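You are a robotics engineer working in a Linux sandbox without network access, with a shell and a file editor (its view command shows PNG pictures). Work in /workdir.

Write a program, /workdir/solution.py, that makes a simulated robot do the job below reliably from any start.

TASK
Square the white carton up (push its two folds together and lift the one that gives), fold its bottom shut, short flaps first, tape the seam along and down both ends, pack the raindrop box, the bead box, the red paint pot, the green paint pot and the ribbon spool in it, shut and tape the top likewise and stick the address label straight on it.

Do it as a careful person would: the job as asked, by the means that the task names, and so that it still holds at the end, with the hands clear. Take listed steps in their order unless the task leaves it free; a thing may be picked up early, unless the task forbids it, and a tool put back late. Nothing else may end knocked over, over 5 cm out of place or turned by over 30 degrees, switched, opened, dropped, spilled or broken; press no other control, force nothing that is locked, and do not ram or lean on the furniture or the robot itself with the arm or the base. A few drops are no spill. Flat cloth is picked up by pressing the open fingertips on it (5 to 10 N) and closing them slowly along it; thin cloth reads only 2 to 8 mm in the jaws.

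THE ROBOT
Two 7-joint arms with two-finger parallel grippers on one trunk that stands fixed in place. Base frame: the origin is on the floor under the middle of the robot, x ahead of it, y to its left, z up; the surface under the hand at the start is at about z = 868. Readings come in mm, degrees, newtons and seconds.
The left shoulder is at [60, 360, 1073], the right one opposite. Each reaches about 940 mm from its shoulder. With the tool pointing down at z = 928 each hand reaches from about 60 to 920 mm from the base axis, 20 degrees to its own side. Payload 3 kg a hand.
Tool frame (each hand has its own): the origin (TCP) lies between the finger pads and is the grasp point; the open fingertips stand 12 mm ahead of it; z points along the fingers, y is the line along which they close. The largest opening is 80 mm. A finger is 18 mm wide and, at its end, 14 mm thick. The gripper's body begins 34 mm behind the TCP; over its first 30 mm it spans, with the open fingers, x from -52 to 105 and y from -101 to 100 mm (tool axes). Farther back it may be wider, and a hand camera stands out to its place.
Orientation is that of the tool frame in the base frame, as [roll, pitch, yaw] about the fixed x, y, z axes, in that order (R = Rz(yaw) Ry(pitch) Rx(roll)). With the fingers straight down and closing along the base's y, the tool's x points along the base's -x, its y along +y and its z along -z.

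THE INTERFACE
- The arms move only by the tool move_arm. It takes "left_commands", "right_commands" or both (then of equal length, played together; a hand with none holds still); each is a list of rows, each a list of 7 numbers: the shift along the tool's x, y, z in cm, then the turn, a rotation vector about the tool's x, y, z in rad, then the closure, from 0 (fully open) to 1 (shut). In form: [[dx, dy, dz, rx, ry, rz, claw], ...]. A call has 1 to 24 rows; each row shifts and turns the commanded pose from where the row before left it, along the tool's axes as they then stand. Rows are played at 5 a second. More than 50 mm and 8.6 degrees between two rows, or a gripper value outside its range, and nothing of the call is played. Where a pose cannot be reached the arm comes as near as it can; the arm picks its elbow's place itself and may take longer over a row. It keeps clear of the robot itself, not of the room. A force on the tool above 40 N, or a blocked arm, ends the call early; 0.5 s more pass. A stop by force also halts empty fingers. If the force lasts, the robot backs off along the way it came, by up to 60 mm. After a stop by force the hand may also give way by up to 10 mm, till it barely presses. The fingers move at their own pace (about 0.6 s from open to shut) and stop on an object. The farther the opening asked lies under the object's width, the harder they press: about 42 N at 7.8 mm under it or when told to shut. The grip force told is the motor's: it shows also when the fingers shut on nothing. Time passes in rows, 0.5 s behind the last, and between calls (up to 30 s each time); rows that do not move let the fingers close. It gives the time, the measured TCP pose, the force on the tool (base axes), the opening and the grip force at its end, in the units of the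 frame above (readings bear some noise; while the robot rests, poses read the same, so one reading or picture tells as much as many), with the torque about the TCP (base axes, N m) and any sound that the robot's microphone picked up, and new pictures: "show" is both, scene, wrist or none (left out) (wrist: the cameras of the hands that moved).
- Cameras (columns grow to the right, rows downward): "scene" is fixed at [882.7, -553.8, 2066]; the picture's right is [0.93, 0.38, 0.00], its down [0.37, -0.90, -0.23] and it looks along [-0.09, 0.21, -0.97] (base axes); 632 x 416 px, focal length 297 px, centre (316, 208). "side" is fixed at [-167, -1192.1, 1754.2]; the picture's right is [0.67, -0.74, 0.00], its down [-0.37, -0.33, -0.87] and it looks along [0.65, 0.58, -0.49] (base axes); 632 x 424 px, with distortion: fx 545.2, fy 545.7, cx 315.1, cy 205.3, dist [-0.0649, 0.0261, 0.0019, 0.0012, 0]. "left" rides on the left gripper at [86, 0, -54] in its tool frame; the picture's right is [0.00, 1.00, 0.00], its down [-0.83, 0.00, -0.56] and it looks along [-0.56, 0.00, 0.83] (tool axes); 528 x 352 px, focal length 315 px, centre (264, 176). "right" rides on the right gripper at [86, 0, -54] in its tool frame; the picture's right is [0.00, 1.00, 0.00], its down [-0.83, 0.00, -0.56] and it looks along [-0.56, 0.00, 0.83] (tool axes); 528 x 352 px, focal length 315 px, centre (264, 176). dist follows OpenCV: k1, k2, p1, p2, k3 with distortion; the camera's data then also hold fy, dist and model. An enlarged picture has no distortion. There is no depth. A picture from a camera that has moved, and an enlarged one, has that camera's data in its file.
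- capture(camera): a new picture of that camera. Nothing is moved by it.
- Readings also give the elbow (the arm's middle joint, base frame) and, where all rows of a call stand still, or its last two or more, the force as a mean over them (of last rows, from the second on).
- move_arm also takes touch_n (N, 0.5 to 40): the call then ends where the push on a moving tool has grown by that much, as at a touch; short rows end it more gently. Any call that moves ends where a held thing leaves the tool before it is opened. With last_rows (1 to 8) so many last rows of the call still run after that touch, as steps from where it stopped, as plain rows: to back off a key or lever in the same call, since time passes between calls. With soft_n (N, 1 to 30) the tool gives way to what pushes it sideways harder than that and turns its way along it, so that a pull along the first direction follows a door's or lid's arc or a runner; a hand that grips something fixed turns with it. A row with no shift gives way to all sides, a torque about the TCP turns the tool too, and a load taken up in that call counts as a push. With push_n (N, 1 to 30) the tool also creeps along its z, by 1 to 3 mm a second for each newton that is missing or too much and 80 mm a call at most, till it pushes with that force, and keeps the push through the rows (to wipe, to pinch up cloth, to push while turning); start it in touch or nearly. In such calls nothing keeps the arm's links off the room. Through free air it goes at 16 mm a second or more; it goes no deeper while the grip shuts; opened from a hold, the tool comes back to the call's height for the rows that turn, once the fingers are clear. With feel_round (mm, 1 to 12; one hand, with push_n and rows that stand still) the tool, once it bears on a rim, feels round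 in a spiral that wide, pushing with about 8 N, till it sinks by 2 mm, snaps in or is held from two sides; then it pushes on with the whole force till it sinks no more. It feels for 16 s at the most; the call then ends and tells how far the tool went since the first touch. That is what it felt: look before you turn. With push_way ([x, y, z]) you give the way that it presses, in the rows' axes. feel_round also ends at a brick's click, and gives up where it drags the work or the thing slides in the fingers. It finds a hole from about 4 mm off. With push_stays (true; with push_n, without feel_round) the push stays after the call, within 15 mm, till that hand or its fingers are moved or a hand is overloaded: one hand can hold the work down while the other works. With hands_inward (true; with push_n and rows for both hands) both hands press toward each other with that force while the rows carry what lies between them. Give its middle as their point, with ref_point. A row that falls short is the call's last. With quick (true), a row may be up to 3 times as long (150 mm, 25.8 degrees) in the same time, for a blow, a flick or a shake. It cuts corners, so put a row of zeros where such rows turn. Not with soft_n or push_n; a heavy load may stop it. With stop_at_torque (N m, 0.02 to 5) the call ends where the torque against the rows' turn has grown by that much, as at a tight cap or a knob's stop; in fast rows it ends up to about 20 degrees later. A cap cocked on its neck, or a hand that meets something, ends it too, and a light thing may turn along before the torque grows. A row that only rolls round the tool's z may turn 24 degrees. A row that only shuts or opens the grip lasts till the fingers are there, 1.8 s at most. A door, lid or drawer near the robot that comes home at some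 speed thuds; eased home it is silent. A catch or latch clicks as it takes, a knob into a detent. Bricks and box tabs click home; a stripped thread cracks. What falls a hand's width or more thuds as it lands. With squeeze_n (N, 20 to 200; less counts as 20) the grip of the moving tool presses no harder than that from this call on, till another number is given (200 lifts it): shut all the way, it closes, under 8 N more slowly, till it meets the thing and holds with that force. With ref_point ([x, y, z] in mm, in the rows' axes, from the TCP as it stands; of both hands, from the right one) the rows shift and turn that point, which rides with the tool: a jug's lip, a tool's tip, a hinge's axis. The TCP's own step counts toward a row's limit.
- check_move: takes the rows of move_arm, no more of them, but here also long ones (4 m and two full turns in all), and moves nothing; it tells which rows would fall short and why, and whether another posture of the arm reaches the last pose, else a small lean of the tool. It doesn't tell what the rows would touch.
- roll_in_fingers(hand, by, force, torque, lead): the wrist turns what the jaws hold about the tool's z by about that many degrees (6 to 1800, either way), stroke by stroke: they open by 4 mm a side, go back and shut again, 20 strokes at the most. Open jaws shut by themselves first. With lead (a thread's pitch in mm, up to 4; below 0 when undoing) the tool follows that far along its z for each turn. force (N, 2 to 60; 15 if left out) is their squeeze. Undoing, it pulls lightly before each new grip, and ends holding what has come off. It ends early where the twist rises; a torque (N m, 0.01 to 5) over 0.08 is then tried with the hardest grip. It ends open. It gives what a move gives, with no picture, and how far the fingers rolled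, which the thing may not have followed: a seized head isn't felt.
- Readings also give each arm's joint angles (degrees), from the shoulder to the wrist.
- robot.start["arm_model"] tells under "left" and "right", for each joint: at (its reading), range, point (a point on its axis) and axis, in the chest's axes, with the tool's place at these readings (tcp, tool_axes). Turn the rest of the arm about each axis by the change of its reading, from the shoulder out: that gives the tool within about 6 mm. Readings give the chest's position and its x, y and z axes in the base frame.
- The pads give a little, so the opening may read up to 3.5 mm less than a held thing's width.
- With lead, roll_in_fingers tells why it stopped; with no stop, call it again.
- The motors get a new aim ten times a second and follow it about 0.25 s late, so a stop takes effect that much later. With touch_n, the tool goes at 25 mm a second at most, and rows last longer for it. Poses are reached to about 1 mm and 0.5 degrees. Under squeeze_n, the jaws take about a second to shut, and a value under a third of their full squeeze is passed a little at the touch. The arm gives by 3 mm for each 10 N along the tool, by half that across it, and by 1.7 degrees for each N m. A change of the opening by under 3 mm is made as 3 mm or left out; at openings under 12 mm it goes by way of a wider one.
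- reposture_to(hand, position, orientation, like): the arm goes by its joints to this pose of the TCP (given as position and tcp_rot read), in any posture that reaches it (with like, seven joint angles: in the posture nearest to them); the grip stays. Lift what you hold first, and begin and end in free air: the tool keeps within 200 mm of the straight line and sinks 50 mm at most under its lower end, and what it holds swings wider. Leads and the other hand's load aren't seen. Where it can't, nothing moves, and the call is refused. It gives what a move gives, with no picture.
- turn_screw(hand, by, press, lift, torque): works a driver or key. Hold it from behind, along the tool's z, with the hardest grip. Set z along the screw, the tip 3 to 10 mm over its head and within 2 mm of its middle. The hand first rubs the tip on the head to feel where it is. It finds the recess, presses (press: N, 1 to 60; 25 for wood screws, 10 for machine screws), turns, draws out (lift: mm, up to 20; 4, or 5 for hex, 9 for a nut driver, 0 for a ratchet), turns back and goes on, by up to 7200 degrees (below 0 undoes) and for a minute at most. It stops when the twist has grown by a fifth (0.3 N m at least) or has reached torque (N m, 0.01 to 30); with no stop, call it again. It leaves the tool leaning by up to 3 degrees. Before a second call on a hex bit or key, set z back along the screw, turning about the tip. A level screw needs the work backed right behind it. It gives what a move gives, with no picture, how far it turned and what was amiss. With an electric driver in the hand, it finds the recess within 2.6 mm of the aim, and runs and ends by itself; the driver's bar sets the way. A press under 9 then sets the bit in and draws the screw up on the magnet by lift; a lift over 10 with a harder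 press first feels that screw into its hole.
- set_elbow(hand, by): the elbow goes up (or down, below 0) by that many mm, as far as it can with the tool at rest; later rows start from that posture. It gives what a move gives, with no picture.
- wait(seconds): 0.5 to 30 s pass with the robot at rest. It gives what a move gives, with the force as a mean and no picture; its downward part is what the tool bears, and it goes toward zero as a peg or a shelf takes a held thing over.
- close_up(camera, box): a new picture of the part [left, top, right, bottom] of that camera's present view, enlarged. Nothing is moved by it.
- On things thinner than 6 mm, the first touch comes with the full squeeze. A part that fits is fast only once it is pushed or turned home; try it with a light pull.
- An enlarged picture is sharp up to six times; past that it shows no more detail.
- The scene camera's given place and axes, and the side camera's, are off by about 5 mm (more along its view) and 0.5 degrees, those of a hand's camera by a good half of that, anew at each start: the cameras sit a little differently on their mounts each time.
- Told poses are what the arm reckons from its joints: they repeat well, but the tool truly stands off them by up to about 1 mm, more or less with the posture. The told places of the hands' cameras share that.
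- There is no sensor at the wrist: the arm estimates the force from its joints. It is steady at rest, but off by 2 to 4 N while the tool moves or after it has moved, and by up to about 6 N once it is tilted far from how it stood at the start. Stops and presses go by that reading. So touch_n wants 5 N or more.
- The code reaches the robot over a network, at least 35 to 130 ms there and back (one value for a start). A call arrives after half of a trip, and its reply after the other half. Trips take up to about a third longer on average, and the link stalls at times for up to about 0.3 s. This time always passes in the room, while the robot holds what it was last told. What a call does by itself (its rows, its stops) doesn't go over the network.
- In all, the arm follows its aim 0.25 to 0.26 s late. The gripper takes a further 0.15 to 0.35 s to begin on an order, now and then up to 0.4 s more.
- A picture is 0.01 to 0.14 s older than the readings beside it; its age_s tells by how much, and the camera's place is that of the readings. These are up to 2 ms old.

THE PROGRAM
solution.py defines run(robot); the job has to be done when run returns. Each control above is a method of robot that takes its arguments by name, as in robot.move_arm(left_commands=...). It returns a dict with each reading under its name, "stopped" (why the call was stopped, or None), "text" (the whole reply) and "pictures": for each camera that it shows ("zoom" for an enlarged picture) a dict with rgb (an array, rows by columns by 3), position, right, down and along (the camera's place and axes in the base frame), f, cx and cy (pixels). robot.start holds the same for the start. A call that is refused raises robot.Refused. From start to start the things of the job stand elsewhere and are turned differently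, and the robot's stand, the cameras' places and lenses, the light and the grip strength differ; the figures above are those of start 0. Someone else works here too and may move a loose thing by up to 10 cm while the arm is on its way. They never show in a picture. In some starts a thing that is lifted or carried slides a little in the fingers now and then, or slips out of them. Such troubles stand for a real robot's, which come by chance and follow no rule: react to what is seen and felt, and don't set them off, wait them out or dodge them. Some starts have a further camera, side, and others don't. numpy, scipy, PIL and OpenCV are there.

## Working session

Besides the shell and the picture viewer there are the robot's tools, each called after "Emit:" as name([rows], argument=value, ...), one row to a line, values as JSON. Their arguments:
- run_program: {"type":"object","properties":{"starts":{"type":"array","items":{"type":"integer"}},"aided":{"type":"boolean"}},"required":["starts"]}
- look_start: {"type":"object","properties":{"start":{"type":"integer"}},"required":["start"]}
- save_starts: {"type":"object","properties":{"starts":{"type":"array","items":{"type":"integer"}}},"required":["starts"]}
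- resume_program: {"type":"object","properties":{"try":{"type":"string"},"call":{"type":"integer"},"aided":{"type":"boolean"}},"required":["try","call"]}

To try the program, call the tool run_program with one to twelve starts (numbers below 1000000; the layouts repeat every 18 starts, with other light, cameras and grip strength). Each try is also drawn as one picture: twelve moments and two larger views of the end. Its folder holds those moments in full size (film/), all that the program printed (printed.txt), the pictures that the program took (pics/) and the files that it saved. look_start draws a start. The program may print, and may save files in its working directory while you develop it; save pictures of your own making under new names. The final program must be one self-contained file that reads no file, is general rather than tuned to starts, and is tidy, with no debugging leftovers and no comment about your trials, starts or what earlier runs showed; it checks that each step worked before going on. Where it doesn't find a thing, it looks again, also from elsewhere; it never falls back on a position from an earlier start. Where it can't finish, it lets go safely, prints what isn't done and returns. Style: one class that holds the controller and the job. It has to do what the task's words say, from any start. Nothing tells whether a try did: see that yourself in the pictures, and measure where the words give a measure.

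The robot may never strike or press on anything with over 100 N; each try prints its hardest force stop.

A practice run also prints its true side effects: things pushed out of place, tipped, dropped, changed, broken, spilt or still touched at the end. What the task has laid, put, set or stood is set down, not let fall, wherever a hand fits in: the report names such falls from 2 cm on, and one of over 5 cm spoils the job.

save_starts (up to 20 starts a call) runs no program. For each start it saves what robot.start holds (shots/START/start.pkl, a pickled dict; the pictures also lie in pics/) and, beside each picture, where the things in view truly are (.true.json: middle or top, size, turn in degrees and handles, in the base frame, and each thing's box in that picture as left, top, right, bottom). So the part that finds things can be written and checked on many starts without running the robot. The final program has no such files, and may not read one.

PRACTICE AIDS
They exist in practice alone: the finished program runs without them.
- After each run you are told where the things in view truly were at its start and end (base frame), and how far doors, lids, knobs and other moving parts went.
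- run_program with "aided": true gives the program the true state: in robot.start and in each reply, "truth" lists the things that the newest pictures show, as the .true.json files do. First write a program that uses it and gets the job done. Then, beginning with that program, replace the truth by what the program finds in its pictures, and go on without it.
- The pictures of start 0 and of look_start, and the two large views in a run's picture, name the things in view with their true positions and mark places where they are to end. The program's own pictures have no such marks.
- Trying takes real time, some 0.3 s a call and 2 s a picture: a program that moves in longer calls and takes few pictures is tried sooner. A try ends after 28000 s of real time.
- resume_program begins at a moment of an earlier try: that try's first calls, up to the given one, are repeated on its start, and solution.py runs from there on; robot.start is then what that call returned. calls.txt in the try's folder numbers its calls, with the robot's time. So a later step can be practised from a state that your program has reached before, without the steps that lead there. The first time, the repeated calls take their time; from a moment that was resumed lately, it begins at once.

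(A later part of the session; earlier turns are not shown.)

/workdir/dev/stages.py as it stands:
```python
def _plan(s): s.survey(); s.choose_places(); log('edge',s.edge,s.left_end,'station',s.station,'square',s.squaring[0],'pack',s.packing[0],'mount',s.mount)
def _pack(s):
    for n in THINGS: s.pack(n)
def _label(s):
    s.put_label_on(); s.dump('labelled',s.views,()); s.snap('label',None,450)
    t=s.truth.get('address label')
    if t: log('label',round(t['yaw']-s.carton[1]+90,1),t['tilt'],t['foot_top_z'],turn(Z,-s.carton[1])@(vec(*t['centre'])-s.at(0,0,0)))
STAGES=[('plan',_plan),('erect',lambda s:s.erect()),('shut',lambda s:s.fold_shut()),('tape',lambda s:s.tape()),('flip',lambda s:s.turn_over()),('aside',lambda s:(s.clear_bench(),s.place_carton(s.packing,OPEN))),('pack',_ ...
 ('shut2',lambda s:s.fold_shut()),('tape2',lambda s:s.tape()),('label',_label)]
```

```bash
cd /workdir/dev; ./T 10 | cut -c1-170
```

```text
## 083_start43
erect NOTE moved raindrop box [-123. 177. -101.] to [527. 232. 884.] tilt 0 hands [109 804]
erect 41 set_aside.travel L[514 241 993] F[1 1 -2] w14 heard=thud STOP stopped in row 12 (left hand): the held thing left the tool; the commanded pose 
erect NOTE fallen raindrop box (50, 80, 32, False) tilt 0
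shut SEE carton 2 [-6.2 -0.6 -0.2] (([620.7, -129. ]), 8.8)
label label 0.0 0 [963.0, 963.0] [1.7 52.2 1.2]
## 083_start45
erect SEE red paint pot 1 [-7.3 2.6 -0. ] (([639.7, 243.6]), 0.0)
shut SEE carton 2 [-23.6 -1.4 0.1] (([582.6, -178.1]), 8.1)
tape2 1132 attempt.roll_tape R[590 -582 945] F[0 -1 -1] w0 q[-47 34 28 90 -9 89 -16] e[252 -508 1292] STOP stopped in row 6 (right hand): the held thing lef
tape2 NOTE setback stopped in row 6 (right hand): the held thing left the tool; the commanded pose is now the measured one
label label 0.7 0 [963.0, 963.0] [-6.8 48. 1.2]
## 083_start46
pack NOTE moved red paint pot [16. -61. -207.] to [497. -14. 890.] tilt 0 hands [220 587]
pack 840 lowered.travel L[498 -24 1110] F[-1 0 -3] w14 heard=thud STOP stopped in row 8 (left hand): the held thing left the tool; the commanded pose i 
pack NOTE setback the red paint pot slipped out
pack NOTE not inside red paint pot [149.2 57.3 22. ] -67.0 0
pack SEE red paint pot 1 [-3.3 -19.5 0. ] (([493.7, -33.5]), 83.2)
pack NOTE fallen red paint pot (40, 45, 40, False) tilt 0
pack NOTE fallen red paint pot (40, 40, 45, True) tilt 0
label label 0.8 0 [963.0, 963.0] [-0.9 51.1 1.2]
## 083_start47
erect SEE flat 2 [-6.5 -4.5 0.4] (([569.5, -94.5]), 0.4)
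label label -0.5 0 [963.0, 963.0] [0.6 51.9 1.2]
## 083_start48
tape SEE carton 2 [-6.4 -3.9 -0.3] (([644. , -118.7]), 10.7)
label label 0.4 0 [963.0, 963.0] [1. 52.4 1.2]
## 083_start49
label label 0.3 0 [963.0, 963.0] [0.3 50.5 1.2]
## 083_start50
shut SEE carton 2 [-8.7 -2.8 -1. ] (([562.7, -207.6]), 10.0)
label label -0.8 0 [963.0, 963.0] [3.2 49.4 1.2]
## 083_start51
plan SEE ribbon spool 6 [13.2 2.7 -0. ] (([759.2, 260.7]), 0.0)
tape2 NOTE not stayed red [20. -0. -0.4] 0.93
label label 0.5 0 [963.0, 963.0] [-6.5 51.6 1.2]
## 083_start53
erect SEE flat 2 [-7.1 -2.3 1.1] (([521.9, -42. ]), 0.1)
pack NOTE moved ribbon spool [19. -30. -221.] to [497. 212. 881.] tilt 0 hands [245 782]
pack 856 lowered.travel L[512 132 1113] F[0 -1 1] w15 heard=thud STOP stopped in row 4 (left hand): the held thing left the tool; the commanded pose i 
pack NOTE setback the ribbon spool slipped out
pack NOTE not inside ribbon spool [284.7 76.9 13. ] -107.0 0
pack NOTE fallen ribbon spool (48, 48, 26, True) tilt 0
label label 0.5 0 [963.0, 963.0] [-1.4 51.6 1.2]
## 083_start54
erect SEE red paint pot 1 [-13. 5. -0.] (([593., 252.]), 0.0)
shut SEE carton 2 [-14.7 1.5 -0.1] (([632.7, -113.4]), 6.9)
shut SEE carton 2 [-10.3 1.5 -0.3] (([639.1, -115.5]), 6.7)
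aside SEE red paint pot 1 None None
pack NOTE moved red paint pot [10. -1. -15.] to [576. 148. 890.] tilt 0 hands [112 740]
pack 979 travel.rise L[565 150 1002] F[0 1 2] w14 STOP stopped in row 4 (left hand): the held thing left the tool; the commanded pose i 
pack NOTE setback the red paint pot slipped out
pack NOTE not inside red paint pot [198.2 54.7 22. ] 116.0 0
pack NOTE fallen red paint pot (40, 40, 45, True) tilt 0
tape2 1370 attempt.roll_tape R[631 -556 962] F[2 -1 1] w0 q[-40 46 29 70 -8 105 -16] e[297 -510 1241] STOP stopped in row 8 (right hand): the held thing lef
tape2 NOTE setback stopped in row 8 (right hand): the held thing left the tool; the commanded pose is now the measured one
tape2 NOTE not stayed red [21.9 -0.6 -0.5] 0.91
label label 0.5 0 [963.0, 963.0] [-4.7 49.4 1.2]
```

```bash
cd /workdir; ls; ls dev; wc -l dev/head.py dev/job.py dev/job2.py dev/see.py dev/aid.py dev/stages.py; cat dev/b.py
```

```text
__pycache__
dev
pics
runs
shots
solution.py
start0
summ.py
G
L
S
T
aid.bak
aid.py
b.py
bak
cap.py
e1.py
e10.py
e11.py
e12.py
e13.py
e14.py
e15.py
e16.py
e17.py
e18.py
e19.py
e2.py
e3.py
e4.py
e5.py
e6.py
e7.py
e8.py
e9.py
g3.py
g4.py
g5.py
g6.py
g7.py
g8.py
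g9.py
gs.py
gs2.py
gun.py
gunmeas.py
handview.py
head.py
job.py
job2.py
kin.py
lib.py
maps.py
mk.sh
o1.txt
o2.txt
ov.py
pv.py
see.py
sheet.py
st.py
stages.bak
stages.keep
stages.py
sub.py
t1.py
t2.py
v1.py
v10.py
v11.py
v12.py
v2.py
v3.py
v4.py
v5.py
v6.py
v7.py
v8.py
v9.py
w1.py
w1b.py
w2.py
w3.py
w4.py
w5.py
  441 dev/head.py
  642 dev/job.py
  177 dev/job2.py
  281 dev/see.py
  131 dev/aid.py
    9 dev/stages.py
 1681 total
# usage: b.py KIND UNTIL [run FROM]
import sys,glob,base64,pickle,os,py_compile
kind,until=sys.argv[1:3]; state=None; frm=None
if len(sys.argv)>3:
    run=sorted(glob.glob('/workdir/runs/*'))[-1] if sys.argv[3]=='-' else glob.glob(f'/workdir/runs/{sys.argv[3]}'+('' if '_' in sys.argv[3] else '*'))[0]; frm=sys.argv[4]
    raw=open(f'{run}/state_{frm}.pkl','rb').read(); state=base64.b64encode(raw).decode(); t=pickle.loads(raw)['time']
    n=[int(l.split()[0]) for l in open(run+'/calls.txt') if float(l.split()[1])<=t+.01][-1]; print('resume',os.path.basename(run),n)
src=''.join(open(f).read() for f in ('head.py','job.py','job2.py','see.py','aid.py','stages.py') if os.path.exists(f))
open('../solution.py','w').write(src+f'KIND={kind}\nUNTIL={until!r}\nFROM={frm!r}\nSTATE={state!r}\n'); py_compile.compile('../solution.py',doraise=True)
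```

```bash
cd /workdir/dev; cat head.py
```

```text
"""Makes up a flat carton, packs five things in it, tapes it shut and labels it.

Lengths are in mm, angles in degrees, forces in N, all in the robot's base frame unless
they go through `at`, which takes the standing carton's frame: origin on the bench under
its middle, x along the seam away from the robot, y to the left, z up.
"""
import contextlib
import functools
import itertools
import math
from types import SimpleNamespace

import cv2
import numpy as np
from scipy import ndimage, optimize
from scipy.spatial.transform import Rotation

X, Y, Z = np.eye(3)


def vec(*values):
    return np.array(values, float)


def norm(v):
    return float(np.linalg.norm(v))


def turn(axis, degrees):
    return Rotation.from_rotvec(axis * math.radians(degrees)).as_matrix()


def sincos(degrees):
    return math.sin(math.radians(degrees)), math.cos(math.radians(degrees))


def wrap(degrees, period=360):
    return (degrees + period / 2) % period - period / 2


def frame(z, x):
    """Tool orientation with the fingers along z and the camera on the side of x."""
    return np.column_stack([x, np.cross(z, x), z])


def down(yaw=0):
    """Fingers straight down; at yaw 0 the camera is on the robot's side."""
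    return turn(Z, yaw) @ frame(-Z, -X)


def outline(middle, yaw, x0, x1, y0, y1):
    """Corners, seen from above, of a rectangle that is given in a turned frame."""
    corners = np.array([[x0, y0], [x1, y0], [x1, y1], [x0, y1]], float)
    return corners @ turn(Z, yaw)[:2, :2].T + middle[:2]


def around(p, reach):
    return p[0] - reach, p[0] + reach, p[1] - reach, p[1] + reach


def gap(a, b):
    """Room between two rectangles; below zero where they overlap."""
    sides = np.array([a[1] - a[0], a[3] - a[0], b[1] - b[0], b[3] - b[0]])
    sides /= np.linalg.norm(sides, axis=1, keepdims=True)
    pa, pb = a @ sides.T, b @ sides.T
    return float(np.maximum(pa.min(0) - pb.max(0), pb.min(0) - pa.max(0)).max())


def block(middle, yaw, box, z0, z1):
    """Corners of a block that stands on `outline(middle, yaw, *box)`."""
    return np.array([(*corner, z) for corner in outline(middle, yaw, *box) for z in (z0, z1)])


def drum(middle, radius, z0, z1):
    return np.array([(*(middle[:2] + radius * vec(*sincos(angle))), z)
                     for angle in range(0, 360, 18) for z in (z0, z1)])


def project(view, points):
    seen = (points - view.eye) @ view.axes.T
    return seen[..., :2] / np.maximum(seen[..., 2:], 20) * view.focus + view.centre


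def sample(view, image, points):
    """The image's values at a grid of points; zero outside it."""
    where = project(view, points).astype(np.float32)
    return cv2.remap(image, where[..., 0], where[..., 1], cv2.INTER_LINEAR)


def shade(view, colour):
    """From 0 to 1, how much each pixel has that colour."""
    red, blue, light = view.red, view.blue, view.light
    margins = {
        "white": lambda: (blue - red + 0.42, 0.25 - blue + red, 0.25 - abs(red), (light + 1.2) / 3),
        "paper": lambda: (blue - red + 0.42, 0.25 - blue + red, 0.25 - abs(red), (light + 0.3) / 3),
        "dark": lambda: (blue - red + 0.42, 0.25 - abs(red), (-0.55 - light) / 3),
        "wood": lambda: (red - 0.1, 0.45 - red, -0.15 - blue, (light + 0.9) / 3),
        "brown": lambda: (red - 0.1, 0.5 - red, -0.15 - blue, (-0.4 - light) / 2),
        "tape": lambda: (red - 0.2, -0.2 - blue),
        "blue": lambda: (blue - red - 0.45,),
        "green": lambda: (-0.1 - red, -0.15 - blue),
        "pink": lambda: (red - 0.2, blue - 0.04 * red, (light + 0.9) / 3),
        "red": lambda: (red - 0.62 + 0.25 * light, blue + 0.5 * red, 0.04 * red - blue, (light + 1.2) / 3),
        "orange": lambda: (2 * (red - np.clip(0.39 - 0.35 * light, 0.3, 0.5)), -0.65 * red - blue,
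                           blue + 1.8 * red, (light + 1) / 3)}[colour]()
    return np.clip(0.5 + 8 * np.minimum.reduce(margins), 0, 1) * view.free


def cover(views, images, solids):
    """Sum and mean of the images' values under the silhouettes of convex solids."""
    total, area = 0, 1
    for view, score in zip(views, images):
        mask = np.zeros(score.shape, np.uint8)
        for solid in solids:
            cv2.fillConvexPoly(mask, cv2.convexHull((project(view, solid) * 16).astype(np.int32)), 1, shift=4)
        mask[FINGER_ROW:] = 0
        count = cv2.countNonZero(mask)
        total, area = total + cv2.mean(score, mask)[0] * count, area + count
    return total, total / area


def share(views, colour, solids):
    """How much of the solids' silhouettes has that colour."""
    return cover(views, [shade(view, colour) for view in views], solids)[1]


def scores(views, colours):
    """From -1 to 1, how much each pixel has the colours, which are given with their weights."""
    return [np.minimum(sum(weight * shade(view, colour) for colour, weight in colours.items()), 2) - 1
            for view in views]


def fit(views, colours, shape, guesses, steps):
    """Parameters that lay the silhouettes of `shape` over the colours."""
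    images = scores(views, colours)

    def misfit(params):
        return -cover(views, images, shape(params))[0]

    best = min((vec(*guess) for guess in guesses), key=misfit)
    for scale in (1, 0.5, 0.15):
        simplex = best + np.vstack([np.zeros(len(best)), np.diag(steps) * scale])
        best = optimize.minimize(misfit, best, method="Nelder-Mead", options={
            "initial_simplex": simplex, "xatol": 0.1, "fatol": 1, "maxfev": 60 * len(best), "adaptive": True}).x
    return best


BENCH = 868.0
HANDS = ("left", "right")
SIDE = {"left": 1, "right": -1}
SHOULDER = {"left": vec(60, 360, 1073), "right": vec(60, -360, 1073)}
PARKED = [-12.0, -38.0, -4.0, 131.0, -3.0, 87.0, -16.0]     # joint angles
ELBOW_OUT = [-65.0, 15.0, 35.0, 90.0, -10.0, 77.0, -45.0]   # keeps the taping arm off the other hand
SHUT_ON_THING = 14      # opening asked for when gripping a small thing
TIP = 12                # from the TCP to the fingertips
CAMERA = vec(86, 0, -54)                # a hand's camera in its tool frame
CAMERA_PITCH = 34                       # how far it looks across the fingers
PAD_CORNER = vec(3, 39.5, 14)           # what it sees of an open finger's black pad
FINGER_ROW = 254                        # below this row the fingers are in its picture

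HALF_LONG, HALF_WIDE = 118.5, 103.5     # the squared carton's outer faces from its middle
BODY = (-HALF_LONG, HALF_LONG, -HALF_WIDE, HALF_WIDE)
SHORT_HINGE, LONG_HINGE = 116.7, 101.7  # the flaps' hinges from its middle
FLAP = 100
FLAP_GRIP = 65                          # from a flap's hinge to the TCP, with the palm on its edge
TOP_UPTURNED, TOP_UPRIGHT = 192, 93.8   # height of the long flaps' hinges
FLOOR = 7.5                             # height of the upright carton's inside
OVER_FLAPS = BENCH + 244                # what hangs in the jaws there clears the open carton
LOWEST = 32                             # any lower over it, the wrist would bear on the flaps
PINCH = 157                             # height at which the lying tube is pinched
TURN_PINCH = 70                         # and the carton, from its bottom, to turn it over
OPEN, SPLAYED, AJAR = (0, 0, 0, 0), (-17, -17, 0, 0), (47, 47)     # flap angles, long ones first
FLAT = (-146, 146, -315, 115)           # the flat carton about its front wall's middle

GUN_GRIP = vec(-40, -17, 1)             # gun's frame: x to its nose, y to its roll's side
GUN_HAND = turn(Y, 15) @ down()         # leaning to the nose keeps both carton ends in reach
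GUN_ROLLER = vec(142, -48, 0)
GUN_ROLL = vec(37, 11, 0)
GUN_TOE = vec(147, -54, -29)
GUN_HANDLE = 22         # between the jaws
ON_END = HALF_LONG + 12                 # the roller's axle when it touches an end wall
ROLLING = 9             # the force on it
TAPE_END = 58           # how far the tape runs down each end
LABEL_PLACE = 51        # from the seam to the label's middle
LABEL_HEIGHT = 75       # on its feeder
LABEL, FEEDER = (-60, 60, -46, 46), (-37, 83, -60, 60)      # both about the label's middle

COLOURS = {"raindrop box": "blue", "bead box": "orange", "red paint pot": "red",
           "green paint pot": "green", "ribbon spool": "pink"}
# name: (width, length, height, round)
THINGS = {"raindrop box": (50, 80, 32, False), "bead box": (45, 60, 35, False),
          "red paint pot": (40, 40, 45, True), "green paint pot": (40, 40, 45, True),
          "ribbon spool": (48, 48, 26, True)}
# The hand fits only into the carton's middle, so the spool rides on the raindrop box.
SPOTS = (0, -43, -90), (0, 42, 90), (25, 10, 45), (-25, 10, 135), (25, -10, -45), (-25, -10, -135)  # TCP and yaw
# name: (spot, height under the thing, grasp's turn on it, its shift along it)
PACKED = {"raindrop box": (SPOTS[0], 0, 0, 15), "bead box": (SPOTS[1], 0, 90, 13),
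          "red paint pot": (SPOTS[2], 0, 0, 0), "green paint pot": (SPOTS[3], 0, 0, 0),
          "ribbon spool": (SPOTS[0], 32, 0, 0)}


def spare(hand, p, along=-Z):
    """How much farther the arm could stretch with its TCP at p and its fingers along that way."""
    wrist = p - 207 * along - SHOULDER[hand]
    ahead = float(wrist @ along)
    return 715 - math.hypot(ahead, norm(wrist - ahead * along) - 88)


def in_reach(hand, p, along=-Z):
    """p, or a point nearer the shoulder that the hand reaches."""
    back = (SHOULDER[hand] - p) * vec(1, 1, 0)
    return next((q for q in (p + back * k for k in np.arange(0, 1, 0.01)) if spare(hand, q, along) > 8), p)


def azimuth(hand, p):
    """The direction from that hand's shoulder to p."""
    arm = p - SHOULDER[hand]
    return math.degrees(math.atan2(arm[1], arm[0]))


class Stuck(Exception):
    """A step did not work and the job cannot go on."""


class Packer:
    def __init__(self, robot):
        self.robot = robot
        self.reply = robot.start
        self.aim = {hand: self.pose(hand) for hand in HANDS}
        self.opening = {hand: self.width(hand) for hand in HANDS}
        self.heard = ""
        self.mount = {hand: np.zeros(3) for hand in HANDS}      # the cameras' offsets
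        self.wood = {hand: vec(190, 146, 94) for hand in HANDS}  # the bench's colour in them
        self.edge = None        # x of the bench's front edge
        self.left_end = None    # y up to which the bench is free of the brown box
        self.flat = None        # places are (point, yaw)
        self.gun = None
        self.label = None
        self.things = {}        # those still on the bench
        self.size = dict(THINGS)    # as they lie
        self.fallen = set()     # those that may lie on another side than at first
        self.squaring = None    # where the carton is squared up, taped and packed
        self.station = None
        self.packing = None
        self.carton = None
        self.top = None         # height of its long flaps' hinges
        self.flaps = OPEN       # angles of the flaps that stand up
        self.skew = 0           # how far it is out of square
        self.pinch_half = None  # from its middle to the fingertips, while it is pinched
        self.views = []         # the last pictures of it
        self.way_back = []      # for the tape gun, from where it is at work

    # ------------------------------------------------------------------ moving

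    def pose(self, hand):
        angles = self.reply[hand + "_tcp_rot"]
        return (vec(*self.reply[hand + "_position"]),
                Rotation.from_euler("xyz", angles, degrees=True).as_matrix())

    def force(self, hand):
        return vec(*self.reply[hand + "_ft_force"])

    def width(self, hand):
        return self.reply[hand + "_gripper_width"]

    def joints(self, hand):
        return vec(*self.reply[hand + "_joint angles"])

    def holds(self, hand, span):
        return span - 7.5 < self.width(hand) < span + 6

    def carries(self, hand):
        return self.width(hand) > SHUT_ON_THING + 6

    def rows(self, ways, mm, deg):
        """Cuts way points (position, orientation, opening; None keeps) into rows."""
        now = {hand: (*self.aim[hand], self.opening[hand]) for hand in ways}
        rows = {hand: [] for hand in ways}
        ends = {hand: [] for hand in ways}
        for i in range(max(map(len, ways.values()))):
            legs = {}
            for hand, way in ways.items():
                asked = tuple(way[min(i, len(way) - 1)]) + (None, None)
                goal = tuple(old if new is None else new for old, new in zip(now[hand], asked))
                twist = Rotation.from_matrix(now[hand][1].T @ goal[1]).as_rotvec()
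                legs[hand] = goal, goal[0] - now[hand][0], twist
            count = max(max(math.ceil(norm(shift) / mm - 1e-6), 1,
                            math.ceil(math.degrees(norm(twist)) / deg - 1e-6))
                        for _, shift, twist in legs.values())
            for hand, (goal, shift, twist) in legs.items():
                p, R, _ = now[hand]
                for _ in range(count):
                    step = R.T @ shift / count / 10
                    rows[hand].append([*map(float, step), *map(float, twist / count),
                                       float(np.clip(1 - goal[2] / 80, 0, 1))])
                    p, R = p + shift / count, R @ Rotation.from_rotvec(twist / count).as_matrix()
                    ends[hand].append((p, R, goal[2]))
                now[hand] = goal
        return rows, ends

    def move(self, mm=40, deg=8, options=None, **ways):
        """Leads one hand or both through way points; tells whether they got there."""
        rows, ends = self.rows(ways, mm, deg)
        count = len(next(iter(rows.values())))
        for first in range(0, count, 24):
            commands = {hand + "_commands": rows[hand][first:first + 24] for hand in ways}
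            self.reply = self.robot.move_arm(**commands, **(options or {}))
            self.heard += self.reply.get("heard") or ""
            failed = bool(self.reply["stopped"]) or "short by" in self.reply["text"]
            for hand in ways:
                p, R, self.opening[hand] = ends[hand][min(first + 24, count) - 1]
                self.aim[hand] = p, R
            if failed:
                self.settle(*(HANDS if self.reply["stopped"] else ways))
                return False
        return True

    def must(self, mm=40, deg=8, **ways):
        if not self.move(mm, deg, **ways):
            raise Stuck(self.reply["stopped"] or "a place is out of reach")

    def attempt(self, *steps):
        """Tells whether the steps went through."""
        try:
            for step in steps:
                step()
        except (Stuck, self.robot.Refused) as trouble:
            print("Setback:", trouble)
            return False
        return True

    def shift(self, mm=40, **steps):
        self.must(mm, **{hand: [(self.aim[hand][0] + step,)] for hand, step in steps.items()})

    def rise(self, hand, z):
        """Up to that height: straight as far as the arm reaches, then toward the shoulder."""
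        p, R = self.aim[hand]
        way = [(in_reach(hand, vec(p[0], p[1], height), R[:, 2]),) for height in np.linspace(p[2], z, 4)[1:]]
        return p[2] > z - 10 or self.move(mm=25, **{hand: way})

    def descend(self, hand, p):
        """Down to p, the last part gently; tells whether the way was free."""
        if self.aim[hand][0][2] > p[2] + 70 and not self.move(mm=25, **{hand: [(p + 60 * Z,)]}):
            return False
        self.true_up(hand)
        return self.move(mm=12, options={"touch_n": 12}, **{hand: [(p,)]})

    def true_up(self, *hands):
        """In free air: forgets what the rows have added up to, which drifts, for the measured position."""
        for hand in hands:
            self.aim[hand] = self.pose(hand)[0], self.aim[hand][1]

    def settle(self, *hands):
        """Takes the measured poses as the commanded ones, as the robot does after a stop."""
        for hand in hands:
            self.aim[hand] = self.pose(hand)

    def jaws(self, hand, opening):
        self.must(**{hand: [(None, None, opening)] * 4})

    def feel(self, hand, way, newtons, limit, step=1.5):
        """Creeps along `way` till the push has grown by `newtons`; tells how far it went."""
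        before, gone = self.force(hand), 0
        while gone < limit:
            self.shift(**{hand: way * step})
            gone += step
            if (before - self.force(hand)) @ way >= newtons:
                return gone
        return None

    def heading(self, hand):
        """Yaw of a hand that points down, unwound by the wrist's last joint."""
        p, R = self.aim[hand]
        wound = azimuth(hand, p) + SIDE[hand] * self.joints(hand)[6]
        return wound + wrap(math.degrees(math.atan2(-R[0, 1], R[1, 1])) - wound)

    def unwound(self, hand, p, yaw):
        """The same yaw within the wrist's range at p, and the room left to its ends."""
        middle = azimuth(hand, p) - SIDE[hand] * 45
        return middle + wrap(yaw - middle), 164 - abs(wrap(yaw - middle))

    def swing(self, hand, p, yaw, opening=None):
        """Way points to p, with the fingers down, turning the way that the wrist can."""
        start, first = self.aim[hand][0], self.heading(hand)
        last = self.unwound(hand, p, yaw)[0]
        parts = max(1, math.ceil(abs(last - first) / 75))
        return [(start + (p - start) * k / parts, down(first + (last - first) * k / parts), opening)
                for k in range(1, parts + 1)]

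    def travel(self, hand, p, yaw, opening=None):
        """Takes a hand over p with its fingers down, high enough to pass all that is on the bench."""
        low = self.carton is None and max(p[1], self.aim[hand][0][1]) < self.left_end - 135
        z = BENCH + 125 if low else OVER_FLAPS
        if not self.rise(hand, z) and self.reply["stopped"]:
            return False
        return self.move(mm=35, **{hand: self.swing(hand, in_reach(hand, vec(p[0], p[1], z)), yaw, opening)})

    def reposture(self, hand, p, R, like):
        angles = Rotation.from_matrix(R).as_euler("xyz", degrees=True)
        with contextlib.suppress(self.robot.Refused):
            self.reply = self.robot.reposture_to(hand=hand, position=p.tolist(), orientation=angles.tolist(), like=like)
        self.settle(hand)

    def swivel(self, hand, by):
        """Swings the elbow outward while the hand stays."""
        self.reposture(hand, *self.aim[hand], (self.joints(hand) + vec(-by, 0, by, 0, 0, 0, 0)).tolist())

    def park(self, *hands):
        """Takes hands that are clear of things up and aside, into a plain posture."""
        homes = {hand: vec(380, 480 * SIDE[hand], 1230) for hand in hands}
        homes = {hand: home for hand, home in homes.items() if norm(self.aim[hand][0] - home) > 5}
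        for hand in homes:
            self.rise(hand, 1160)
        if homes:
            self.move(mm=48, **{hand: self.swing(hand, home, 0) for hand, home in homes.items()})
        for hand, home in homes.items():
            if np.abs(self.joints(hand) - PARKED).max() > 15:
                self.reposture(hand, home, down(), PARKED)
            elif norm(self.pose(hand)[0] - self.aim[hand][0]) > 2.5:
                self.settle(hand)

    def withdraw(self):
        """After a setback: sets down what is pinched between the hands, draws them back and parks them."""
        if self.pinch_half:
            sink = self.aim["left"][0][2] - BENCH - TURN_PINCH
            self.move(mm=10, options={"touch_n": 6}, **{hand: [(self.aim[hand][0] - sink * Z,)] for hand in HANDS})
            self.pinch_half = None
        for hand in HANDS:
            p, R = self.aim[hand]
            self.move(mm=15, **{hand: [(None, None, max(self.opening[hand], 20))] * 3 + [(p - 60 * R[:, 2],)]})
        self.park(*HANDS)

    def at(self, x, y, z, R=None, opening=None, back=0):
        """Way point in the carton's frame, z from the long flaps' hinges."""
        middle, yaw = self.carton
        M = turn(Z, yaw)
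        p = vec(middle[0], middle[1], BENCH + self.top) + M @ vec(x, y, z)
        if R is None:
            return p
        return p - back * (M @ R)[:, 2], M @ R, opening
```

```bash
cd /workdir/dev; sed -n 1,340p job.py
```

```text
    # ---------------------------------------------------------------- planning

    def feeder_outline(self):
        return outline(*self.label, -60, 82, -61, 61)

    def thing_outline(self, name):
        width, length = self.size[name][:2]
        return outline(*self.things[name], -length / 2, length / 2, -width / 2, width / 2)

    def choose_places(self):
        """Where the carton is squared up, taped and packed, clear of the rest and in reach."""
        feeder = self.feeder_outline()
        roll = self.gun[0] + turn(Z, self.gun[1]) @ GUN_ROLL
        behind_gun = outline(vec(self.edge + 385, roll[1]), 0, 0, 200, -300, 150)

        def station(x, y):
            """Turned so that the right arm is neither folded up at one end nor stretched at the other."""
            return vec(x, y, BENCH), 10 + (580 - x) / 10 + (y + 190) / 25

        def room(place):
            middle, yaw = place
            body = outline(middle, yaw, *BODY)
            return min(body[:, 0].min() - self.edge + 10,
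                       gap(body, feeder) - 20,
                       gap(outline(middle, yaw, 0, 200, -35, 35), feeder) - 10,
                       gap(outline(middle, yaw, 100, 260, -280, 0), behind_gun),
                       body[:, 1].min() - roll[1] - 260,
                       spare("left", middle + turn(Z, yaw) @ vec(40, LONG_HINGE, 300)) - 10,
                       middle[0] - 520, 652 - middle[0], 25) - abs(middle[1] + 200) / 50

        self.station = max((station(x, y) for x in range(510, 670, 4) for y in range(-290, -60, 5)), key=room)
        y = self.station[0][1]

        def rightmost(x, z, least):
            """The farthest place to the right, from `least` on, that the left hand has in reach."""
            return next(y for y in np.arange(least, 300, 5) if spare("left", vec(x, y, BENCH + z)) > 15)

        x = max(self.edge + 112, 505)       # close to the robot, a full quarter turn would bring the arms together
        self.packing = vec(x, rightmost(x + 43, 245, y), BENCH), min(90 + (x - 600) / 8, 90)
        x = self.edge + 100
        self.squaring = vec(x, rightmost(x, 190, roll[1] + 142 - FLAT[2] + 135) - 135, BENCH), 0

    # ------------------------------------------------------------ small things

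    def hand_room(self, p, yaw, opening, obstacles):
        """Room round a hand that points down with its TCP at p; obstacles: (outline, top)."""
        reach = opening / 2
        parts = [((-9, 9, reach, reach + 15), -TIP), ((-9, 9, -reach - 15, -reach), -TIP),
                 ((-11, 11, -reach - 26, reach + 26), 14), ((-20, 20, -101, 101), 34),
                 ((20, 52, -17, 17), 43), ((-110, -20, -13, 13), 48), ((-56, 56, -56, 56), 105)]
        return min([gap(outline(p, yaw, *box), shape) for box, height in parts
                    for shape, top in obstacles if top + 3 > p[2] + height], default=99)

    def obstacles(self, but=None):
        found = [(outline(*self.label, *box), BENCH + LABEL_HEIGHT + 2) for box in (FEEDER, LABEL)]
        found.append((outline(vec(self.edge, self.left_end - 6), 0, 0, 500, 0, 400), BENCH + 250))
        found += [(self.thing_outline(name), BENCH + self.size[name][2])
                  for name in self.things if name != but]
        if self.carton is not None:
            found.append((outline(*self.carton, *BODY), BENCH + 200))
        return found

    def grasp(self, name, by, packing):
        """TCP, yaw and the thing's width between the jaws, with the hand turned `by` on it."""
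        width, length, height, is_round = self.size[name]
        middle, lie = self.things[name]
        under, _, off_centre = PACKED[name][1:] if packing else (LOWEST, 0, 0)
        p = middle - turn(Z, lie + by) @ X * (off_centre if self.size[name] == THINGS[name] else 0)
        p[2] = BENCH + max(height - 9, 24, LOWEST - under)      # any lower, a pad would jam in the spool
        return p, lie + by, width if is_round or by % 180 == 0 else length

    def choose_grasp(self, name, hands, packing):
        """The roomiest grasp: its room, the hand and its turn on the thing."""
        width, length, _, is_round = self.size[name]
        obstacles = self.obstacles(but=name)

        def rated(hand, by):
            p, yaw, span = self.grasp(name, by, packing)
            room = self.hand_room(p, yaw, span + 16, obstacles)
            return min(room, 14) + self.comfort(hand, p, yaw) - (0 if span == width else 5), room, hand, by

        turns = range(PACKED[name][2] if packing else 0, 360, 10 if is_round else 180 if packing or length > 70 else 90)
        return max(rated(hand, by) for hand in hands for by in turns)[1:]

    def comfort(self, hand, p, yaw):
        """Falls as a hand that points down nears the end of its reach or of its wrist's range."""
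        return (min(spare(hand, p + 110 * Z) - 10, 0) / 2 + min(self.unwound(hand, p, yaw)[1] - 40, 0) / 3
                - abs(wrap(yaw)) / 200 - norm(p - SHOULDER[hand]) / 200)

    def drag(self, hand, start, yaw, end, end_yaw, opening):
        """Slides a thing along the bench under the fingertips, which bear on its top at `start`."""
        self.travel(hand, start, yaw, opening)
        if self.descend(hand, start + (TIP + 6) * Z) and self.feel(hand, -Z, 8, 16, step=1):
            self.move(mm=10, deg=2, **{hand: [(vec(end[0], end[1], self.aim[hand][0][2]), down(end_yaw))]})
        self.rise(hand, start[2] + 110)

    def drag_clear(self, name, hands, packing):
        """Slides a thing to where the hand has room to grip it."""
        (middle, lie), obstacles = self.things[name], self.obstacles(but=name)

        def worth(step):
            gaps = []
            for part in (0.5, 1):
                self.things[name] = middle + part * step, lie
                gaps += [gap(self.thing_outline(name), shape) for shape, _ in obstacles]
            return (min(self.choose_grasp(name, hands, packing)[0], 14) + 2 * min(*gaps, 10) - norm(step) / 50
                    + 10 * min(middle[0] + step[0] - self.edge - 45, 0))

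        step = max((turn(Z, way) @ X * far for way in range(0, 360, 30) for far in (30, 55, 80)), key=worth)
        self.things[name] = middle + step, lie
        top = middle + self.size[name][2] * Z
        _, hand, yaw = max((min(self.hand_room(p + 4 * Z, yaw, 8, obstacles) for p in (top, top + step)) / 4
                            + self.comfort(hand, top, yaw), hand, yaw) for hand in hands for yaw in range(0, 360, 15))
        self.drag(hand, top, yaw, top + step, yaw, 8)

    def in_the_way(self, name, hands):
        """A neighbour that can be picked up and without which there is room to grip the thing for packing."""
        for other in [each for each in self.things if each != name]:
            place = self.things.pop(other)
            room = self.choose_grasp(name, hands, True)[0]
            self.things[other] = place
            if min(room, self.choose_grasp(other, hands, False)[0]) > 4:
                return other
        return None

    def make_room(self, name, hand, hands, packing):
        """For a thing that the hand does not fit round: moves the carton, a neighbour or the thing itself."""
        place = self.carton
        if place is not None and gap(self.thing_outline(name), outline(*place, *BODY)) < 40:
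            self.place_carton((place[0] - 55 * Y, place[1]), OPEN)
            self.set_aside(name, hands)
            self.place_carton(place, OPEN)
        elif neighbour := packing and self.in_the_way(name, hands):
            self.set_aside(neighbour, hands)
        else:
            self.drag_clear(name, (hand,), packing)

    def take(self, name, hands, packing=False):
        """Picks a thing up; tells the hand, the grasp and the thing's width in it."""
        for tries in range(10):
            room, hand, by = self.choose_grasp(name, hands, packing)
            self.park(*(other for other in HANDS if other != hand))
            p, yaw, span = self.grasp(name, by, packing)
            self.travel(hand, p, yaw, span + 16)
            close = self.hand_room(p + 80 * Z, yaw, span + 16, self.obstacles(but=name)) > 3
            self.move(**{hand: [(p + 80 * Z if close else None,)] * 3})
            (middle, lie), size = self.things[name], self.size[name]
            found = self.see_thing(name, [self.view(hand)], around(middle, 120))
            if not found:
                self.find_thing(name, hand)
                continue
            self.things[name] = found[0], 0 if self.size[name][3] else lie + wrap(found[1] - lie, 180)
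            if norm(found[0] - middle) > 15 or abs(self.things[name][1] - lie) > 15 or self.size[name] != size:
                continue
            if room < 3:
                self.make_room(name, hand, hands, packing)
                continue
            p, yaw, _ = self.grasp(name, by, packing)
            self.move(**{hand: [(p + 60 * Z, down(yaw))]})
            if self.descend(hand, p):
                self.jaws(hand, SHUT_ON_THING)
                self.rise(hand, p[2] + 15)
                if self.holds(hand, span) or name in self.fallen and self.carries(hand):
                    return hand, p, yaw, span
                self.move(mm=12, options={"touch_n": 6}, **{hand: [(p,)]})
                self.jaws(hand, span + 16)
            if tries > 2:
                self.fallen.add(name)
        raise Stuck(f"could not pick up the {name}")

    def set_down(self, hand, p, above=14):
        """Lowers what the hand holds to p, or till it bears, and lets go."""
        if self.descend(hand, p + above * Z):
            self.feel(hand, -Z, 3, above + 1, step=2.5)
        self.jaws(hand, min(self.width(hand) + 12, 80))

    def zones(self):
        """The parts of the bench that the work on the carton takes up from now on."""
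        zones = [outline(*self.station, -175, 230, -200, 175), outline(*self.packing, -140, 175, -160, 125)]
        if self.carton is None:
            zones += [outline(*self.flat, -160, 160, -330, 130), outline(*self.squaring, -170, 170, -340, 165),
                      outline(vec(self.edge + 120, self.station[0][1]), 0, -170, 170, -170, 170)]
        return zones

    def free_spot(self, name, hand, span):
        """Where, and with which yaw, a hand can leave a thing for the left one to pick up again."""
        obstacles, zones = self.obstacles(but=name), self.zones()
        length = sum(self.size[name][:2]) - span

        def worth(place):
            p, yaw = vec(place[0], place[1], BENCH + 20), place[2]
            shape = outline(p, yaw, -length / 2, length / 2, -span / 2, span / 2)
            apart = min(gap(shape, other) for other, _ in obstacles)
            room = self.hand_room(p, yaw, span + 16, obstacles)
            lack = min(apart - 8, room - 5, self.unwound(hand, p, yaw)[1] - 15,
                       *(spare(each, p + 110 * Z) - 10 for each in (hand, "left")), 0)
            return (100 * lack + 10 * min(*(gap(shape, zone) - 10 for zone in zones), 0)
                    + min(apart, 42) + min(room, 14) + self.comfort(hand, p, yaw) - place[1] / 50)

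        x, y, yaw = max(itertools.product(np.arange(45, 300, 15) + self.edge, np.arange(-60, self.left_end - 50, 15),
                                          (0, 90, 180, -90)), key=worth)
        return vec(x, y, BENCH), yaw

    def set_aside(self, name, hands):
        hand, p, _, span = self.take(name, hands)
        spot, yaw = self.free_spot(name, hand, span)
        self.travel(hand, spot, yaw)
        if self.carries(hand):
            self.set_down(hand, vec(spot[0], spot[1], p[2]))
        if self.aim[hand][0][2] > p[2] + 20:
            self.fallen.add(name)
        self.things[name] = vec(*self.aim[hand][0][:2], BENCH), yaw + (0 if span == self.size[name][0] else 90)

    def clear_bench(self):
        """Moves the things that lie where the carton is to be worked on, or out of reach."""
        for name in sorted(self.things, key=lambda n: -self.things[n][0][1]):
            for _ in range(3):
                self.find_thing(name, "left" if self.things[name][0][1] > -150 else "right")
                if (min(gap(self.thing_outline(name), zone) for zone in self.zones()) > 0
                        and spare("left", self.things[name][0] + 135 * Z) > 5):
                    break
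                self.set_aside(name, HANDS)
        self.park(*HANDS)

    # ------------------------------------------------------------- squaring up

    def slide_flat(self):
        """Slides the flat carton under the fingertips to where both hands reach its folds."""
        goal = self.squaring[0]
        for _ in range(5):
            self.find_flat()
            middle, yaw = self.flat
            if norm((middle - goal)[:2]) < 12 and abs(yaw) < 2.5:
                return
            spot = vec(0, -100, 16)
            self.drag("right", middle + turn(Z, yaw) @ spot, yaw, goal + spot, 0, 80)
            self.flat = goal, 0
        raise Stuck("could not slide the flat carton into place")

    def square_up(self):
        """Pushes the folds together, lifts the right one, and takes the tube between the hands."""
        middle, yaw = self.flat
        M = turn(Z, yaw)

        def at(y, z, R=None, opening=None):
            return vec(middle[0], middle[1], BENCH) + M @ vec(0, y, z), None if R is None else M @ R, opening

        straddle = turn(X, 10) @ down()
        self.must(left=self.swing("left", at(FLAT[3] + 20, 130)[0], yaw - 90, 40))
        self.must(right=self.swing("right", at(FLAT[2] + 26, 130)[0], yaw, 80) + [(None,)] * 2)
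        if not self.stayed(self.flat, self.flat_shape, "white", *HANDS):
            raise Stuck("the flat carton has moved")
        self.must(mm=20, left=[at(FLAT[3] + 20, 70)], right=[at(FLAT[2] + 26, 70, straddle)])
        if not (self.descend("left", at(FLAT[3] + 20, 15.5)[0]) and self.descend("right", at(FLAT[2] + 26, 23.2)[0])):
            raise Stuck("something is in the way at the flat carton's folds")
        if not self.squeeze(M @ Y, 24, 32):
            raise Stuck("the flat carton's folds were not felt")
        touch = {hand: (M.T @ (self.pose(hand)[0] - middle))[1] for hand in HANDS}
        give = {hand: (M.T @ (self.aim[hand][0] - middle))[1] - touch[hand] for hand in HANDS}

        def lift(*angles):
            """From 64 degrees on the wall bears on the left hand's housing, which goes along."""
            ways = {"left": [], "right": []}
            for angle in angles:
                s, c = sincos(angle)
                share = np.interp(angle, (10, 20, 50, 70), (1, 0.6, 0.3, 0.1))
                lean = np.interp(angle, (10, 55), (0, 10))
                along = 76 * (vec(*sincos(max(angle, 64))) - sincos(64))
                ways["left"].append(at(touch["left"] + share * give["left"] + lean * 0.3 - along[1],
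                                       15.5 + lean * 0.4 + along[0], turn(X, -lean) @ down(-90)))
                ways["right"].append(at(touch["right"] + share * give["right"] + 200 * (1 - c),
                                        16 + 200 * s - min(angle / 20, 2)))
            self.must(mm=8, **ways)

        lift(5, 10)
        lift(20, 30, 40, 50)
        lift(60, 70)
        lift(80, 86)
        if self.feel("right", -Z, 6, 14, step=1) is None:
            raise Stuck("the carton did not come up")
        wall = touch["right"] - 37 + 190
        far = wall + 2 * HALF_LONG
        self.must(mm=10, left=[at(far + 65, 40)])
        self.must(left=[at(far + 110, 190, down(-90)), at(far + 125, 190, down(), 62),
                        at(far + 50, PINCH, frame(-Y, -X))])
        self.must(mm=8, left=[at(far + TIP + 1, PINCH)])

        def swung(tilt, opening, z):
            """The right hand turns level while its outer finger keeps the wall up."""
            R = turn(X, tilt) @ down()
            corner = R @ vec(0, -opening / 2, TIP)
            return at(wall - 1 - corner[1] - max(tilt - 90, 0) / 4, z - corner[2], R, opening)

        self.must(mm=8, deg=5, right=[swung(*pose) for pose in (
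            (25, 70, 191), (45, 45, 190), (70, 28, 190), (97, 28, 190), (97, 14, 188), (97, 0, 186),
            (97, 0, 186), (90, 0, 186), (90, 20, 167), (90, 40, 147), (90, 62, PINCH - 31), (90, 62, PINCH - 31))])
        if not self.squeeze(M @ Y, 7, 14):
            raise Stuck("the squared carton was not felt between the hands")

    def squeeze(self, across, newtons, limit):
        """Brings the hands together till they press with that force."""
        def push():
            return (self.force("left") - self.force("right")) @ across / 2

        before, gone = push(), 0
        while gone < limit:
            missing = newtons - (push() - before)
            if missing <= 0:
                return True
            step = float(np.clip(missing * 0.16, 0.5, 2))
            self.shift(left=-across * step, right=across * step)
            gone += step
        return False

    def carry(self, middle, yaw, roll, tilt=0, mm=25):
        """Moves what is pinched between the hands; at roll 0 their cameras are on top."""
        half = self.pinch_half
        ways = {}
        for hand in HANDS:
            R = turn(Z, yaw) @ turn(Y, roll) @ frame(-SIDE[hand] * Y, Z) @ turn(Y, -tilt)
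            tip = middle + turn(Z, yaw) @ Y * SIDE[hand] * (half + 9 * abs(sincos(tilt)[0]))
            ways[hand] = [(tip - TIP * R[:, 2], R)]
        self.must(mm=mm, deg=6, **ways)

    def pinch_middle(self):
        tips = [self.aim[hand][0] + TIP * self.aim[hand][1][:, 2] for hand in HANDS]
        return (tips[0] + tips[1]) / 2, norm(tips[0] - tips[1]) / 2

    def lower_pinched(self, across):
        """Sets what is pinched down on the bench and draws the hands back."""
        before = self.force("left")[2] + self.force("right")[2]
        for _ in range(14):
            self.shift(left=-1.5 * Z, right=-1.5 * Z)
            if self.force("left")[2] + self.force("right")[2] - before > 5:
                break
        self.pinch_half = None
        self.shift(mm=3, left=9 * across, right=-9 * across)
        self.shift(left=50 * across + 30 * Z, right=-50 * across + 30 * Z)

    def stand_up(self):
```

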